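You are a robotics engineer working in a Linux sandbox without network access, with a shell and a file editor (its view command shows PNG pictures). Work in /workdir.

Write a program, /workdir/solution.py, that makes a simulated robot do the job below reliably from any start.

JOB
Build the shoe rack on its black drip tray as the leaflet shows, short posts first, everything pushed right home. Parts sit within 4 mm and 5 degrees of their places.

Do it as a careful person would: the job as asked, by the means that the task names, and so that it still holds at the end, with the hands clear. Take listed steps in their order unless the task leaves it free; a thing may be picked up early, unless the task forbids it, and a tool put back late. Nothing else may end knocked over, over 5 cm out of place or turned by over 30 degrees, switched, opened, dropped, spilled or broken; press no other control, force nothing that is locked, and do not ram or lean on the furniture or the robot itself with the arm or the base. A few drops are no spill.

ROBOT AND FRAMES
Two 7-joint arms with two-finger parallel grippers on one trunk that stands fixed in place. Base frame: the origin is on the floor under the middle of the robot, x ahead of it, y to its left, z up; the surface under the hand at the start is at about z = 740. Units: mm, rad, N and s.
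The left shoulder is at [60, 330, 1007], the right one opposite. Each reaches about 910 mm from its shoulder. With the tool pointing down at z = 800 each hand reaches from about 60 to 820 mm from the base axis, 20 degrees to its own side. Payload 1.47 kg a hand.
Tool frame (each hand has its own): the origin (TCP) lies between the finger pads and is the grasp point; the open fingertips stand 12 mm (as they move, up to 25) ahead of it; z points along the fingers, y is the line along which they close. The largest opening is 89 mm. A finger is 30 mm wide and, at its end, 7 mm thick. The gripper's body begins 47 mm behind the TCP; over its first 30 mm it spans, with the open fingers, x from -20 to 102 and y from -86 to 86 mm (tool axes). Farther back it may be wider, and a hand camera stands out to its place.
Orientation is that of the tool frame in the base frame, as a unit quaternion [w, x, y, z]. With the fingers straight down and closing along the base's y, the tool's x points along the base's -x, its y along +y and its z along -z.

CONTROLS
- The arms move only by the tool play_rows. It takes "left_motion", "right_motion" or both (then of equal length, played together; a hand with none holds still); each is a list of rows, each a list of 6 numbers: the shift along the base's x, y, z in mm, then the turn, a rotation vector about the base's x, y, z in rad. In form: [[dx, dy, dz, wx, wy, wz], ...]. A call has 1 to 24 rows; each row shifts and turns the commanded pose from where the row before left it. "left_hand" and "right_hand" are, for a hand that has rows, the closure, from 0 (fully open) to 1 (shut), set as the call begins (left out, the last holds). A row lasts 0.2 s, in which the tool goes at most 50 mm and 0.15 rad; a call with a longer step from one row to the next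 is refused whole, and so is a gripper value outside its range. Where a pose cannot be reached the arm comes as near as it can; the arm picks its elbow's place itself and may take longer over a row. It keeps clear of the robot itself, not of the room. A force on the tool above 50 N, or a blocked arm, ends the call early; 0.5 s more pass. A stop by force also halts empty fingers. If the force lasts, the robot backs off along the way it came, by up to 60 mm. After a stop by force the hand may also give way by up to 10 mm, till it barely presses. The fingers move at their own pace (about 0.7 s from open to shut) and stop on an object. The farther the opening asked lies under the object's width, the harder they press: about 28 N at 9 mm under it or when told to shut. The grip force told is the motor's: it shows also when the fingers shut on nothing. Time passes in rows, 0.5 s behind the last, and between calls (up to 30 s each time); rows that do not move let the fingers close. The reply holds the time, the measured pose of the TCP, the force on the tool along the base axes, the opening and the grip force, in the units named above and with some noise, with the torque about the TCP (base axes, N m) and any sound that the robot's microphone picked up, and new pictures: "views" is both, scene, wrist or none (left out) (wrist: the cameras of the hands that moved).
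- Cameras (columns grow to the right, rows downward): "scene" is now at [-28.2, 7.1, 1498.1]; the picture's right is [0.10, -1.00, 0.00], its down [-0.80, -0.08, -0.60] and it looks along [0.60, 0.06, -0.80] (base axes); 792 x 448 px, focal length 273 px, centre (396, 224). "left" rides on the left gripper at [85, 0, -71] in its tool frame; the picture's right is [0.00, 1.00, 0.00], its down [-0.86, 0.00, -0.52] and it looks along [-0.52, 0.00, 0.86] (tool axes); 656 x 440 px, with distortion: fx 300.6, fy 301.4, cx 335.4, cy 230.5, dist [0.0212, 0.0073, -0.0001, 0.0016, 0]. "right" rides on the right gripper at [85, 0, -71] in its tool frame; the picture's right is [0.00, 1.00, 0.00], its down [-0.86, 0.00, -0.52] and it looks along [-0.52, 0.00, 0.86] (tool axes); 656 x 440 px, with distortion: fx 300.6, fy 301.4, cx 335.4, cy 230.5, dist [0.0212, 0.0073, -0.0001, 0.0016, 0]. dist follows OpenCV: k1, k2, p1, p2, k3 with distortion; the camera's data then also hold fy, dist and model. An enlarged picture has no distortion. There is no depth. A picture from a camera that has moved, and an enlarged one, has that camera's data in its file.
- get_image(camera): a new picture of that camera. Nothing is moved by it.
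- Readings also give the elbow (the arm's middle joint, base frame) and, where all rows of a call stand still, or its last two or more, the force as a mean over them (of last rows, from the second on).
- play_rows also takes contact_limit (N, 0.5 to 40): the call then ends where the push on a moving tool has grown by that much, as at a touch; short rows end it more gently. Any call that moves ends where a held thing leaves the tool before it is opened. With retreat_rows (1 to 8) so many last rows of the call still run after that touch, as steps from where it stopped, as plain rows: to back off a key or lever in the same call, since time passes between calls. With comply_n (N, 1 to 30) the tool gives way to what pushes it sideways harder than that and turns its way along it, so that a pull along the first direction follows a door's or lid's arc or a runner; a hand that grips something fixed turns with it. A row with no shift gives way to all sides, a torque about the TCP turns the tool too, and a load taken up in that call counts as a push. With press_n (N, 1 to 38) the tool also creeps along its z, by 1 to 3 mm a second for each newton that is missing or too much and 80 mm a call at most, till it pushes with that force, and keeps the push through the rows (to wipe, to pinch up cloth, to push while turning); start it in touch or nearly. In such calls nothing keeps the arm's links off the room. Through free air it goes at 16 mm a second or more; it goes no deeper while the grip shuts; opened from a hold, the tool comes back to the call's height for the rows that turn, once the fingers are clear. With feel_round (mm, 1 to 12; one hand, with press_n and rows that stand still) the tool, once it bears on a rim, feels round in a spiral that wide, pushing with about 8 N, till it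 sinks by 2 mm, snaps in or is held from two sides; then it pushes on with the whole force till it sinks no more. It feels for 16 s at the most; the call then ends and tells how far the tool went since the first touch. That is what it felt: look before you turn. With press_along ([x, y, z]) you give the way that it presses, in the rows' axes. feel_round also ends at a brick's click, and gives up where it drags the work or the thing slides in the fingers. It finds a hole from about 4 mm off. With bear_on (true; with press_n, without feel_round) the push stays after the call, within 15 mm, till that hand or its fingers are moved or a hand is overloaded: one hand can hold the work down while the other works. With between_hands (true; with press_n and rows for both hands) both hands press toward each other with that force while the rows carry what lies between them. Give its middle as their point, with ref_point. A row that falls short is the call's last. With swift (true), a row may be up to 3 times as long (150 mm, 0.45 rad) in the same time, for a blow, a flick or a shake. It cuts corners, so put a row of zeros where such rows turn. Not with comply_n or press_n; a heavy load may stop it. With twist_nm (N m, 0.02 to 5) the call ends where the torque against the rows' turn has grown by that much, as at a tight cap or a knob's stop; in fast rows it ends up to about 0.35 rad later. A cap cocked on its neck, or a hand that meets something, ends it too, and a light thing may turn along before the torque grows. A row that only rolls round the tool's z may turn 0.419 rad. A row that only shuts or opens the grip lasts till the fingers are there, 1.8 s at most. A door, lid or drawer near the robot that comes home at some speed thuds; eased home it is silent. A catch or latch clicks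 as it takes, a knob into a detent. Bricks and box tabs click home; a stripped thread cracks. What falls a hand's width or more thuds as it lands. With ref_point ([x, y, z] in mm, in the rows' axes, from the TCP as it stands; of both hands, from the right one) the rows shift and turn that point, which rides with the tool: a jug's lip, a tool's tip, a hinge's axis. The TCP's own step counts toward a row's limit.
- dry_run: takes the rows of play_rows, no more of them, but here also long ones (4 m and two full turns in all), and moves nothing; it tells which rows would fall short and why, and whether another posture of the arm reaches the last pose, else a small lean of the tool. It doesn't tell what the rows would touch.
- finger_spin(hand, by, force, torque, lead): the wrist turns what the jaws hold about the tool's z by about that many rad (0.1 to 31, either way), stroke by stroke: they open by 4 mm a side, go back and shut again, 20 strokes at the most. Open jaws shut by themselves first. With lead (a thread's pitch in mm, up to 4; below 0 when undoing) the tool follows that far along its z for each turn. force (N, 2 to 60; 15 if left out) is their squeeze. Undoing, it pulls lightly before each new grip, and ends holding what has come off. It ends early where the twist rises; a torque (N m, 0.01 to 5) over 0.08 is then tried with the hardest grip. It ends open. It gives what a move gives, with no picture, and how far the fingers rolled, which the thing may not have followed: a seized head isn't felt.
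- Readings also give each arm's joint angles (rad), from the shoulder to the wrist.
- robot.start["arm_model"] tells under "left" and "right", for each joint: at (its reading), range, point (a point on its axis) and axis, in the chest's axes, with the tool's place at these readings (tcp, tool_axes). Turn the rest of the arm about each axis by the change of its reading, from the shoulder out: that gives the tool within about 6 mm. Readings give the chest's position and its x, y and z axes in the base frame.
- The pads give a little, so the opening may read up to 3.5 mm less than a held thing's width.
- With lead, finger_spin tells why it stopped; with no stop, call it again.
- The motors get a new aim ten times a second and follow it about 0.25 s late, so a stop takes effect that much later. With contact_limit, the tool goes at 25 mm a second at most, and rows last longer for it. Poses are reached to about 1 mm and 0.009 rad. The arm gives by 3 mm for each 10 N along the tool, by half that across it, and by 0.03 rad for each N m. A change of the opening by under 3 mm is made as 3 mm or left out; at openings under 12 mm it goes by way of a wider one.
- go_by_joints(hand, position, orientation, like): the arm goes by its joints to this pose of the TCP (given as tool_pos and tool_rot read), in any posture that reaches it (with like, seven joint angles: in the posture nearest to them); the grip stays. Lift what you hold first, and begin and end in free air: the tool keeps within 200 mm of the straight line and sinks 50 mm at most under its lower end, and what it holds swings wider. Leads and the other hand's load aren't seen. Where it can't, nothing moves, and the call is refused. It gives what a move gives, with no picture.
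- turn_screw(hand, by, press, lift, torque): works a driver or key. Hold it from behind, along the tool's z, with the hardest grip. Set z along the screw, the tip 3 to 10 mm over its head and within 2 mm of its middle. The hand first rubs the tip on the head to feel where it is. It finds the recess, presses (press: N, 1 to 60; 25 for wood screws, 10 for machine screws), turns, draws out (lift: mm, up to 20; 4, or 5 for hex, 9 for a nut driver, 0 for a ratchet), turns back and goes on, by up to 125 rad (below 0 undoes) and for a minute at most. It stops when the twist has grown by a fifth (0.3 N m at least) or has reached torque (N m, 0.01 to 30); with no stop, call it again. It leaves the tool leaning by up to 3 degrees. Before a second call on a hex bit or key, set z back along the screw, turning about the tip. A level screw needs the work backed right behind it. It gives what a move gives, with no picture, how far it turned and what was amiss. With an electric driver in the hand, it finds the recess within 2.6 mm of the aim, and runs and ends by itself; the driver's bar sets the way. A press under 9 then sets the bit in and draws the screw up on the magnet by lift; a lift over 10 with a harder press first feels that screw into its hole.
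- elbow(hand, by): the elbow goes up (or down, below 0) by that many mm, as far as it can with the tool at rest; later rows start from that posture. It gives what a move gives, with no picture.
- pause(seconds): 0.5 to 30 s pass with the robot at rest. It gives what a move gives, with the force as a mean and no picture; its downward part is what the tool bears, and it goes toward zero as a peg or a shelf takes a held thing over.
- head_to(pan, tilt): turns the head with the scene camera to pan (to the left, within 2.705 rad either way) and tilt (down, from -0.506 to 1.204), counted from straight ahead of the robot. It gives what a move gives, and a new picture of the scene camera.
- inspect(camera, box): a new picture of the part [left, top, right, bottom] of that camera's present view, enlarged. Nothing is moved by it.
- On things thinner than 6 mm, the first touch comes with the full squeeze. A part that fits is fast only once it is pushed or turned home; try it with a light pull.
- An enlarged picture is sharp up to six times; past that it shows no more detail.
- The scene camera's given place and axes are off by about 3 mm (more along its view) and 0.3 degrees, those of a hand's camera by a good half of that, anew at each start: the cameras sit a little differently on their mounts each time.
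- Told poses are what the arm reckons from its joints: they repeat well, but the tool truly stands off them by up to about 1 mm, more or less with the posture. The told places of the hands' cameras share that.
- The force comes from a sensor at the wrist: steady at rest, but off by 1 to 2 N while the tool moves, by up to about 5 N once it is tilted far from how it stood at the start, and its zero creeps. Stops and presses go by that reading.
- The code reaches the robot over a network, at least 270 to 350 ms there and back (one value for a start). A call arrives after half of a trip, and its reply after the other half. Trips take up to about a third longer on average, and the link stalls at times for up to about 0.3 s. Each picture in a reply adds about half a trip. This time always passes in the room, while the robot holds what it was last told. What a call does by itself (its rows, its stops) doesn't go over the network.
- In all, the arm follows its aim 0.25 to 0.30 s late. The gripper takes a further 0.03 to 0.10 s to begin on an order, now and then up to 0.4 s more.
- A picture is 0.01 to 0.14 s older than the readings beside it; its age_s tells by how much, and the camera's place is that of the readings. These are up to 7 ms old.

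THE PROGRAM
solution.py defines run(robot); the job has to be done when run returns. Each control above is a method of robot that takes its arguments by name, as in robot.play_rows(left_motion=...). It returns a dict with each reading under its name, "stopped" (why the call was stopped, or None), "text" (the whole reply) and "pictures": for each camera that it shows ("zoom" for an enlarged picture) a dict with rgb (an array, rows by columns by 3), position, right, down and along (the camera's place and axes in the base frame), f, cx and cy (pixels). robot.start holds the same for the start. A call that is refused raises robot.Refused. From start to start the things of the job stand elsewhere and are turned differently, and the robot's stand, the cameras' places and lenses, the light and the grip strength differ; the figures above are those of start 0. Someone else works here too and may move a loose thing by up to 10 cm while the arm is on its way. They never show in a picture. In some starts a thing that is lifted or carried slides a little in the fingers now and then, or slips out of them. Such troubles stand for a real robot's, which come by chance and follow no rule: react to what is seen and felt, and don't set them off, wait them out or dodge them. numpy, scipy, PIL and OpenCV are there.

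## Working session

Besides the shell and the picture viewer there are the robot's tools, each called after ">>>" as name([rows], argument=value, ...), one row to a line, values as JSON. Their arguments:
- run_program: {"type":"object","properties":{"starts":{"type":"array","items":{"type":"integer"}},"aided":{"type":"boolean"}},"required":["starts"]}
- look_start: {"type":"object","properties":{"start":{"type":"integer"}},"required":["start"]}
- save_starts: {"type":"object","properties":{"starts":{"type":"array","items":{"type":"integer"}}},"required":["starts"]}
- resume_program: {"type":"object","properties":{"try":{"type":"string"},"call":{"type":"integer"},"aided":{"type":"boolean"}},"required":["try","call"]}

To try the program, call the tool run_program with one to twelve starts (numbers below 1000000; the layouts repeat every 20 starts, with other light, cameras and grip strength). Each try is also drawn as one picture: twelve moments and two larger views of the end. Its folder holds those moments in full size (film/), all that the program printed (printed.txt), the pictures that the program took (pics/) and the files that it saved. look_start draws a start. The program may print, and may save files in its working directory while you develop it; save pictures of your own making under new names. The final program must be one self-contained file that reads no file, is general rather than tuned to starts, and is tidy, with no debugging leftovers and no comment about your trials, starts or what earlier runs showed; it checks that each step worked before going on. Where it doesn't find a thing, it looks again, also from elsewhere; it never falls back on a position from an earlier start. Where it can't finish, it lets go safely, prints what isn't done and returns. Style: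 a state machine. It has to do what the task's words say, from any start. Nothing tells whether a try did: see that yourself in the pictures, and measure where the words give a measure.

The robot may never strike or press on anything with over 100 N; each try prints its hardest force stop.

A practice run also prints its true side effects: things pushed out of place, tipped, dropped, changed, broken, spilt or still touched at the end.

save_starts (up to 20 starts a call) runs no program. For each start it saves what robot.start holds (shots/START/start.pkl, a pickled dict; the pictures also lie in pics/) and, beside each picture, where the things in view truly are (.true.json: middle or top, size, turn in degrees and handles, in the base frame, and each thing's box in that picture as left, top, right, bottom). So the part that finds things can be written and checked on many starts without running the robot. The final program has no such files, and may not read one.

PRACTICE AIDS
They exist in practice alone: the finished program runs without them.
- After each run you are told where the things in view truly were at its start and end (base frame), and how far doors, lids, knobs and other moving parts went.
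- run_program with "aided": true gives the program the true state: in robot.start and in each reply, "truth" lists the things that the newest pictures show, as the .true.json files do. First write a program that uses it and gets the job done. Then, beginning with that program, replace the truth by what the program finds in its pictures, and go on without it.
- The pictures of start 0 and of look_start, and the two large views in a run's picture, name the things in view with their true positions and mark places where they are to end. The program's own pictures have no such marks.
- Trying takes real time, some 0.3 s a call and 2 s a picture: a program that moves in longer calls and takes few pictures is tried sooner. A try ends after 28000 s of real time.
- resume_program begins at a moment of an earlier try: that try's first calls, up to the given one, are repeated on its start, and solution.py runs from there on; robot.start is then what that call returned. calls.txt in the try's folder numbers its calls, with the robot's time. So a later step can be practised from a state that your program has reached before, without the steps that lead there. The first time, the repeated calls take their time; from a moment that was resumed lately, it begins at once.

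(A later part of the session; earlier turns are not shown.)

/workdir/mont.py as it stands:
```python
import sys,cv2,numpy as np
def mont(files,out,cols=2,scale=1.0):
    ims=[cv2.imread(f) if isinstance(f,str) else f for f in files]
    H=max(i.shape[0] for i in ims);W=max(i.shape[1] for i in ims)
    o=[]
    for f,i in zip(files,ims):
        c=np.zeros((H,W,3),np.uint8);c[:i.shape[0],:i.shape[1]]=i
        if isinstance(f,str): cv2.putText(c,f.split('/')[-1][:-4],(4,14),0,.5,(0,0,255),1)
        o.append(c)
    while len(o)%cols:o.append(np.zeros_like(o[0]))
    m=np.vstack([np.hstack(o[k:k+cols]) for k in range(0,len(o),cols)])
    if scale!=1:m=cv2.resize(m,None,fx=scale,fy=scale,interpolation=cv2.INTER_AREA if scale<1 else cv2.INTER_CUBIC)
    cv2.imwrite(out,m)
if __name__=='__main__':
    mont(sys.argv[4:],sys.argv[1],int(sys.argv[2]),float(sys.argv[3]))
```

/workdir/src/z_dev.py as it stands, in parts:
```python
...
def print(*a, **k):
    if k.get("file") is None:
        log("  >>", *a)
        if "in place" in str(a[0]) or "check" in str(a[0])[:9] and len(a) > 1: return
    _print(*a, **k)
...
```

```bash
cd /workdir && cp solution.py old/solution_041.py; ls runs/041_start2001 runs/041_start2001/film | head -40; python3 mont.py tmp/f.png 4 0.5 runs/041_*/film/11_*
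```

```text
runs/041_start2001:
calls.txt
film
film.png
pics
printed.txt
solution.py

runs/041_start2001/film:
00_0s.png
01_44s.png
02_107s.png
03_154s.png
04_223s.png
05_354s.png
06_487s.png
07_753s.png
08_883s.png
09_1034s.png
10_1271s.png
11_1416s.png
```

View /workdir/tmp/f.png

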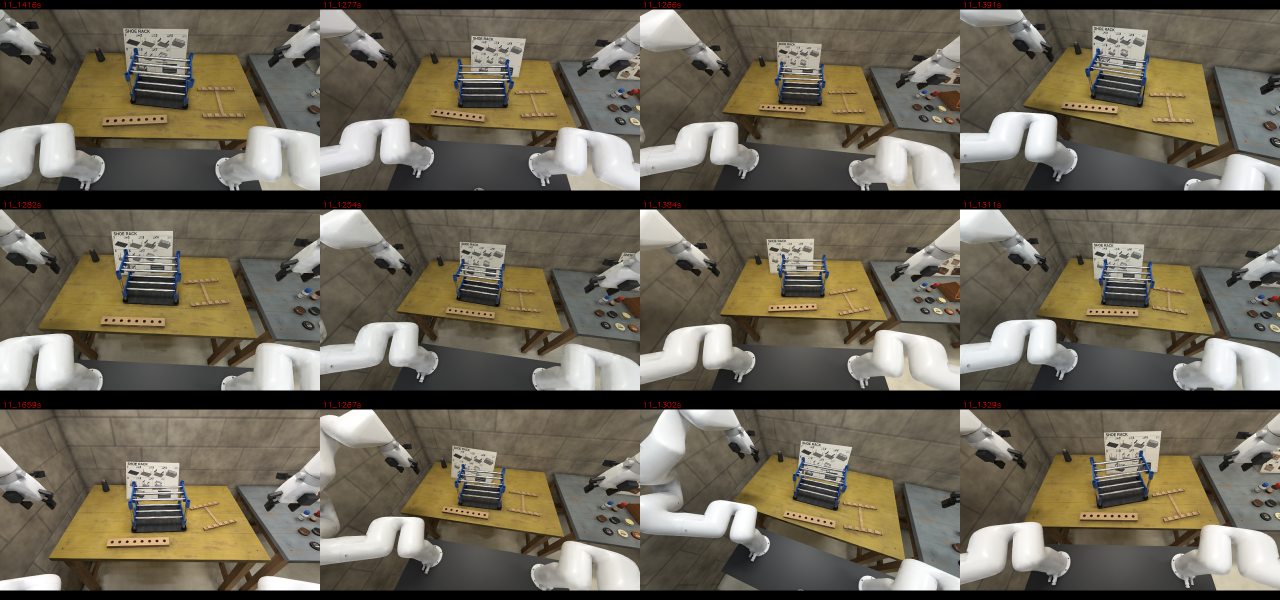

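```bash
cd /workdir && cat > tmp/end041.py <<'EOF'
import numpy as np
# tray (x,y,yaw); then entries kind,x,y,z,yaw
D={
2001:((535,3,-96),"S454,172,779 S421,-146,779 S615,-167,779 R518,-152,816,84 R551,155,970,-96 T535,1,974,84 T475,8,974,84 T595,-5,974,84 L649,150,893 L454,171,893 L420,-148,893 L615,-167,893 R552,156,816,-96 R518,-153,970,85 T476,8,820,84"),
2004:((617,63,-88),"S523,-100,779 R621,-92,816,92 R612,217,970,-89 T556,61,974,91 T616,62,974,91 T676,64,974,91 L710,225,893 L523,-100,893 L514,220,893 R620,-92,970,92 R613,218,816,-88 T557,61,820,91 T617,63,820,91 T676,65,820,91"),
2006:((593,162,-90),"S495,322,779 R593,318,816,-90 R593,318,970,-90 T653,164,820,-90 T593,163,820,90 T533,164,974,90 L496,2,893 L495,323,893 L691,323,893 R594,8,970,91 R594,7,816,90 T593,163,974,90 T653,163,974,90 T533,163,820,90"),
2008:((636,88,-91),"S540,249,779 S537,-71,779 R635,-67,816,90 R638,242,970,-91 T697,87,820,89 T577,88,820,89 T576,89,974,89 L736,246,893 L537,-72,893 L540,248,893 R638,243,816,-90 R635,-67,970,90 T637,87,974,89 T696,87,974,89 T637,88,820,89"),
2009:((645,98,-94),"S558,264,779 S537,-55,779 R635,-57,816,86 R635,-58,970,86 T585,101,974,86 T645,96,974,86 T705,92,974,86 L537,-56,893 L558,263,893 L754,249,893 R656,251,970,-94 R656,252,816,-94 T586,101,820,86 T645,97,820,86 T705,93,820,86"),
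2011:((591,39,-88),"S487,195,779 S499,-125,779 R597,-117,816,92 R597,-118,970,92 T531,34,974,92 T591,36,974,92 T651,39,974,92 L487,193,893 L499,-126,893 L683,201,893 L695,-118,893 R585,193,816,-88 R585,191,970,-88 T531,35,820,92 T591,37,820,92"),
2012:((670,10,-87),"S564,165,779 S579,-154,779 R662,165,816,-87 R677,-145,970,93 T730,13,820,93 T669,10,820,93 T669,10,974,93 L760,174,893 L564,165,893 L579,-155,893 L775,-145,893 R677,-145,816,93 R663,164,970,-87 T609,7,974,93 T729,12,974,93"),
2015:((581,102,-89),"S480,260,779 S486,-60,779 S676,263,779 R579,256,816,-89 R578,256,970,-89 T521,100,820,91 T641,102,974,91 T521,101,974,91 L676,262,893 L486,-61,893 L480,259,893 R584,-54,970,91 R584,-54,816,91 T581,101,974,91 T581,101,820,91"),
2016:((586,95,-88),"S483,251,779 S679,258,779 S494,-68,779 R592,-60,816,92 R581,250,816,-88 T646,96,820,92 T587,95,820,92 T527,93,820,92 L690,-61,893 L494,-69,893 L483,251,893 L679,258,893 R581,249,970,-88 R592,-60,970,92 T646,97,974,92"),
2019:((555,10,-77),"S424,144,779 S615,188,779 S495,-168,779 R520,161,816,-77 R589,-141,816,103 T613,24,974,103 T495,-1,974,103 T554,12,974,103 L423,145,893 L495,-168,893 L685,-124,893 R589,-140,970,103 R520,162,970,-78 T496,-3,820,103 T554,10,820,103"),
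2003:((531,8,-87),"S425,163,779 S441,-157,779 R539,-147,816,93 R523,163,970,-87 T471,5,820,93 T591,11,974,93 T471,5,974,93 L425,163,893 L621,172,893 L441,-158,893 L637,-147,893 R523,163,816,-87 R539,-147,970,93 T530,9,974,93 T530,8,820,93"),
2010:((675,3,-89),"S574,161,779 S581,-159,779 R673,158,816,-89 R673,157,970,-89 T616,0,974,91 T676,2,974,91 T736,3,974,91 L575,160,893 L581,-159,893 L777,-155,893 R679,-152,970,91 R679,-152,816,91 T616,1,820,91 T676,2,820,91 T736,5,820,91"),
}
P={'S':[(x,y,779) for x in(-98,98) for y in(-160,160)],'L':[(x,y,893) for x in(-98,98) for y in(-160,160)],
'R':[(0,y,z) for y in(-155,155) for z in(816,970)],'T':[(x,0,z) for x in(-60,0,60) for z in(820,974)]}
for s,((tx,ty,tw),t) in D.items():
    a=np.radians(tw+90);R=np.array([[np.cos(a),np.sin(a)],[-np.sin(a),np.cos(a)]]);w=(0,'');ang=0
    for e in t.split():
        v=list(map(float,e[1:].split(',')));p=np.r_[R@(np.array(v[:2])-(tx,ty)),v[2]]
        d=min(np.linalg.norm(p-q) for q in P[e[0]]);w=max(w,(round(d,1),e))
        if len(v)>3: ang=max(ang,abs((v[3]-tw+90)%180-90))
    print(s,len(t.split()),'parts listed; worst',w,'angle',ang)
EOF
python3 tmp/end041.py
```

```text
2001 15 parts listed; worst (np.float64(2.3), 'L420,-148,893') angle 1.0
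2004 14 parts listed; worst (np.float64(2.4), 'R620,-92,970,92') angle 1.0
2006 14 parts listed; worst (np.float64(2.0), 'T653,164,820,-90') angle 1.0
2008 15 parts listed; worst (np.float64(2.5), 'L537,-72,893') angle 1.0
2009 15 parts listed; worst (np.float64(2.0), 'T645,96,974,86') angle 0
2011 15 parts listed; worst (np.float64(3.0), 'T591,36,974,92') angle 0
2012 15 parts listed; worst (np.float64(1.8), 'S579,-154,779') angle 0
2015 15 parts listed; worst (np.float64(1.7), 'L676,262,893') angle 0
2016 15 parts listed; worst (np.float64(1.1), 'T646,96,820,92') angle 0
2019 15 parts listed; worst (np.float64(2.9), 'T495,-1,974,103') angle 1.0
2003 15 parts listed; worst (np.float64(1.4), 'T530,9,974,93') angle 0
2010 15 parts listed; worst (np.float64(2.2), 'T616,0,974,91') angle 0
```

View /workdir/runs/041_start2012/film.png

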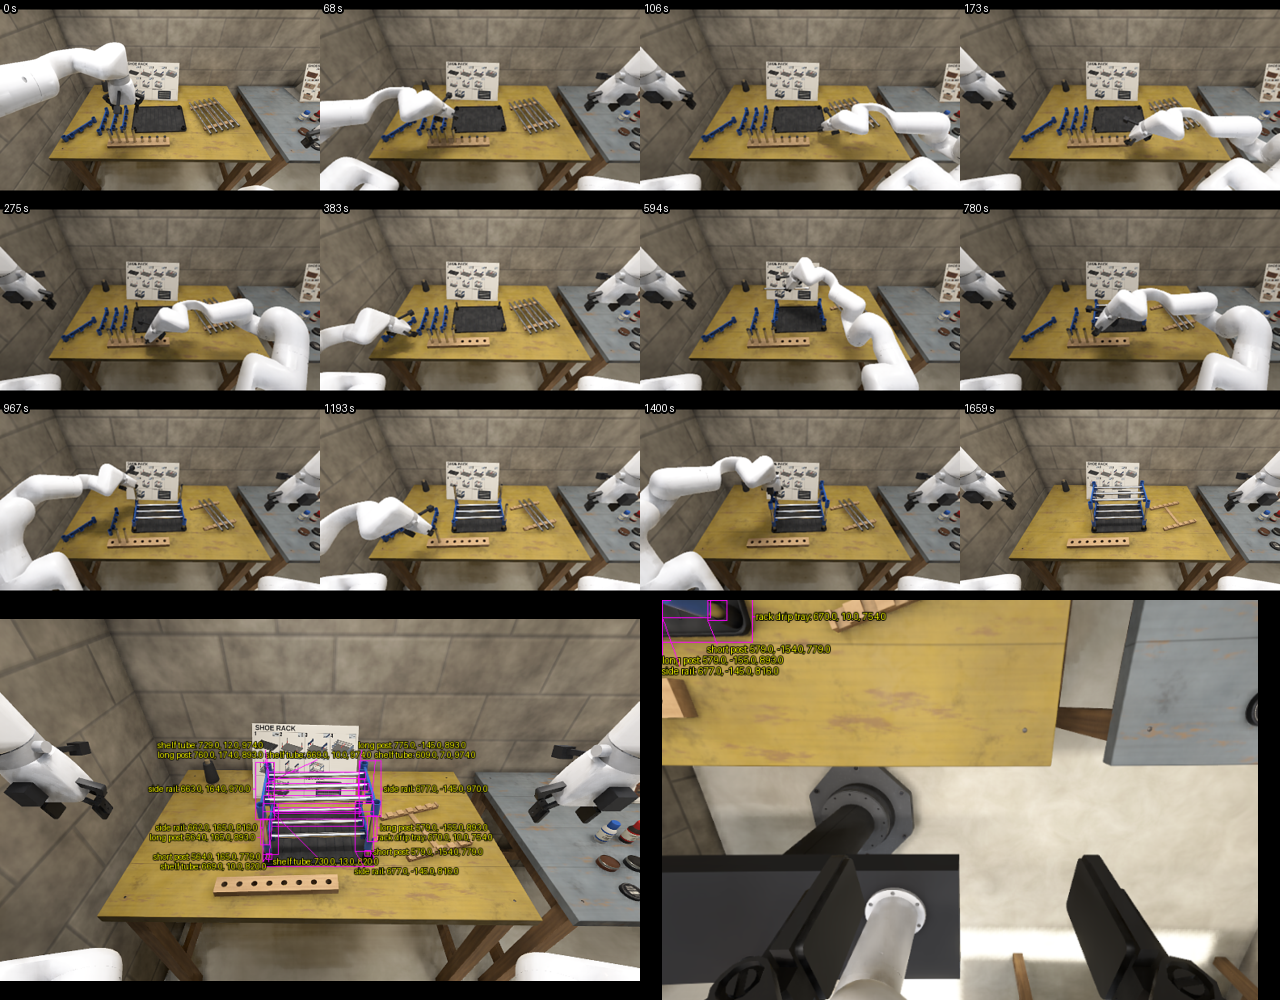

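```bash
cd /workdir && head -5 runs/041_start2012/calls.txt | cut -c1-200; ls runs/041_start2012/pics | wc -l; ls runs/041_start2012/pics | head -5; for s in 2001 2006 2012; do echo == $s; grep -n "get_image" runs/041_start$s/calls.txt | awk '{printf "%s ", $1}' | cut -c1-600; echo; done
```

```text
1 4.2 s go_by_joints
2 9.1 s go_by_joints
3 10.2 s play_rows
4 10.6 s get_image
5 13.1 s play_rows
406
000_left.json
000_left.png
000_right.json
000_right.png
000_scene.json
== 2001
4:4 6:6 8:8 10:10 12:12 14:14 17:17 19:19 21:21 23:23 95:95 120:120 145:145 171:171 385:385 412:412 438:438 465:465 490:490 492:492 494:494 496:496 498:498 500:500 503:503 505:505 507:507 509:509 

== 2006
4:4 6:6 8:8 10:10 12:12 14:14 17:17 19:19 21:21 23:23 90:90 115:115 141:141 166:166 199:199 201:201 203:203 205:205 207:207 209:209 212:212 214:214 216:216 218:218 435:435 462:462 488:488 514:514 

== 2012
4:4 6:6 8:8 10:10 12:12 14:14 17:17 19:19 21:21 23:23 94:94 117:117 142:142 169:169 401:401 432:432 434:434 436:436 438:438 440:440 442:442 445:445 447:447 449:449 451:451 486:486 509:509 511:511 513:513 515:515 517:517 519:519 522:522 524:524 526:526 528:528 565:565 591:591 617:617 
```

```bash
cd /workdir && sed -n '424,433p;498,509p' runs/041_start2012/calls.txt | tr '\n' ';'; echo; sed -n '178,199p' runs/041_start2006/calls.txt | tr '\n' ';'; echo; sed -n '478,490p' runs/041_start2001/calls.txt | tr '\n' ';'; echo; ls runs/041_start2012/pics/*.png | sed 's/.*\///' | tr '\n' ' ' | cut -c1-3000 | tail -c 1900
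```

```text
424 837.6 s play_rows;425 841.0 s play_rows;426 842.3 s play_rows;427 843.9 s play_rows;428 845.8 s play_rows;429 849.7 s play_rows;430 851.3 s go_by_joints;431 852.4 s play_rows;432 852.9 s get_image;433 855.4 s play_rows;498 978.5 s play_rows;499 980.8 s play_rows;500 984.1 s play_rows;501 987.5 s play_rows;502 996.5 s play_rows;503 997.8 s play_rows;504 999.2 s play_rows;505 1000.9 s play_rows;506 1005.2 s play_rows;507 1006.9 s go_by_joints;508 1008.1 s play_rows;509 1008.5 s get_image;
178 360.2 s play_rows;179 362.0 s play_rows;180 362.4 s inspect;181 364.4 s play_rows;182 364.7 s inspect;183 367.0 s play_rows;184 369.8 s play_rows;185 371.0 s go_by_joints;186 374.3 s play_rows;187 374.7 s inspect;188 377.2 s play_rows;189 377.5 s inspect;190 379.2 s play_rows;191 381.6 s play_rows;192 385.9 s play_rows;193 387.0 s play_rows;194 388.8 s play_rows;195 390.6 s play_rows;196 393.6 s play_rows;197 394.8 s go_by_joints;198 395.8 s play_rows;199 396.3 s get_image;
478 950.6 s play_rows;479 951.0 s inspect;480 954.7 s play_rows;481 956.4 s go_by_joints;482 957.9 s elbow;483 961.3 s play_rows;484 961.7 s inspect;485 963.2 s play_rows;486 963.6 s inspect;487 967.2 s play_rows;488 968.5 s go_by_joints;489 969.8 s play_rows;490 970.1 s get_image;
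png 255_zoom.png 265_zoom.png 267_zoom.png 278_zoom.png 280_zoom.png 282_zoom.png 284_zoom.png 288_zoom.png 292_zoom.png 300_zoom.png 302_zoom.png 312_zoom.png 314_zoom.png 316_zoom.png 318_zoom.png 324_zoom.png 327_zoom.png 335_zoom.png 337_zoom.png 340_zoom.png 343_zoom.png 358_zoom.png 360_zoom.png 365_zoom.png 368_zoom.png 376_zoom.png 378_zoom.png 380_zoom.png 383_zoom.png 397_zoom.png 399_zoom.png 404_zoom.png 407_zoom.png 415_zoom.png 417_zoom.png 419_zoom.png 422_zoom.png 436_zoom.png 438_zoom.png 443_zoom.png 450_right.png 453_zoom.png 463_zoom.png 465_zoom.png 471_zoom.png 482_left.png 484_left.png 486_left.png 488_left.png 490_left.png 492_left.png 496_right.png 498_right.png 500_right.png 502_right.png 510_zoom.png 512_zoom.png 514_zoom.png 516_zoom.png 519_zoom.png 521_zoom.png 523_zoom.png 525_zoom.png 530_zoom.png 538_left.png 540_zoom.png 562_left.png 564_left.png 566_left.png 568_left.png 571_left.png 573_left.png 576_right.png 578_right.png 580_right.png 582_right.png 590_zoom.png 592_zoom.png 594_zoom.png 596_zoom.png 598_zoom.png 600_zoom.png 603_zoom.png 606_zoom.png 613_zoom.png 620_left.png 623_zoom.png 633_zoom.png 636_zoom.png 640_zoom.png 647_right.png 650_zoom.png 660_zoom.png 662_zoom.png 666_zoom.png 674_left.png 677_zoom.png 687_zoom.png 689_zoom.png 693_zoom.png 695_zoom.png 716_zoom.png 718_zoom.png 726_zoom.png 728_zoom.png 743_zoom.png 745_zoom.png 747_zoom.png 749_zoom.png 754_zoom.png 756_zoom.png 766_zoom.png 769_zoom.png 783_zoom.png 785_zoom.png 787_zoom.png 789_zoom.png 793_zoom.png 796_zoom.png 804_zoom.png 806_zoom.png 809_zoom.png 811_zoom.png 826_zoom.png 828_zoom.png 832_zoom.png 835_zoom.png 843_zoom.png 845_zoom.png 847_zoom.png 849_zoom.png 864_zoom.png 866_zoom.png 870_zoom.png 872_zoom.png 881_zoom.png 883_zoom.png 885_zoom.png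 887_zoom.png 902_zoom.png 904_zoom.png 907_zoom.png 909_zoom.png 913_zoom.png 915_zoom.png 
```

```bash
cd /workdir && python3 - <<'EOF'
import glob,os,re
sel=[]
for s,n in ((2001,2),(2006,2),(2012,2)):
    fs=sorted(glob.glob(f'runs/041_start{s}/pics/*.png'),key=lambda f:int(os.path.basename(f).split('_')[0]))
    names=[os.path.basename(f) for f in fs]
    i=20
    while i<len(fs)-6:
        if all('left' in x for x in names[i:i+6]):
            print(s,names[i-4:i+6]); sel+=fs[i-2:i]+[fs[i+1],fs[i+2]]; i+=10
        i+=1
open('tmp/sel.txt','w').write(' '.join(sel))
EOF
python3 mont.py tmp/g.png 4 0.5 $(cat tmp/sel.txt)
```

```text
2001 ['529_zoom.png', '531_zoom.png', '536_zoom.png', '538_zoom.png', '542_left.png', '544_left.png', '546_left.png', '548_left.png', '551_left.png', '553_left.png']
2006 ['215_zoom.png', '217_zoom.png', '222_zoom.png', '225_zoom.png', '235_left.png', '238_left.png', '240_left.png', '242_left.png', '244_left.png', '246_left.png']
2012 ['453_zoom.png', '463_zoom.png', '465_zoom.png', '471_zoom.png', '482_left.png', '484_left.png', '486_left.png', '488_left.png', '490_left.png', '492_left.png']
2012 ['525_zoom.png', '530_zoom.png', '538_left.png', '540_zoom.png', '562_left.png', '564_left.png', '566_left.png', '568_left.png', '571_left.png', '573_left.png']
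```

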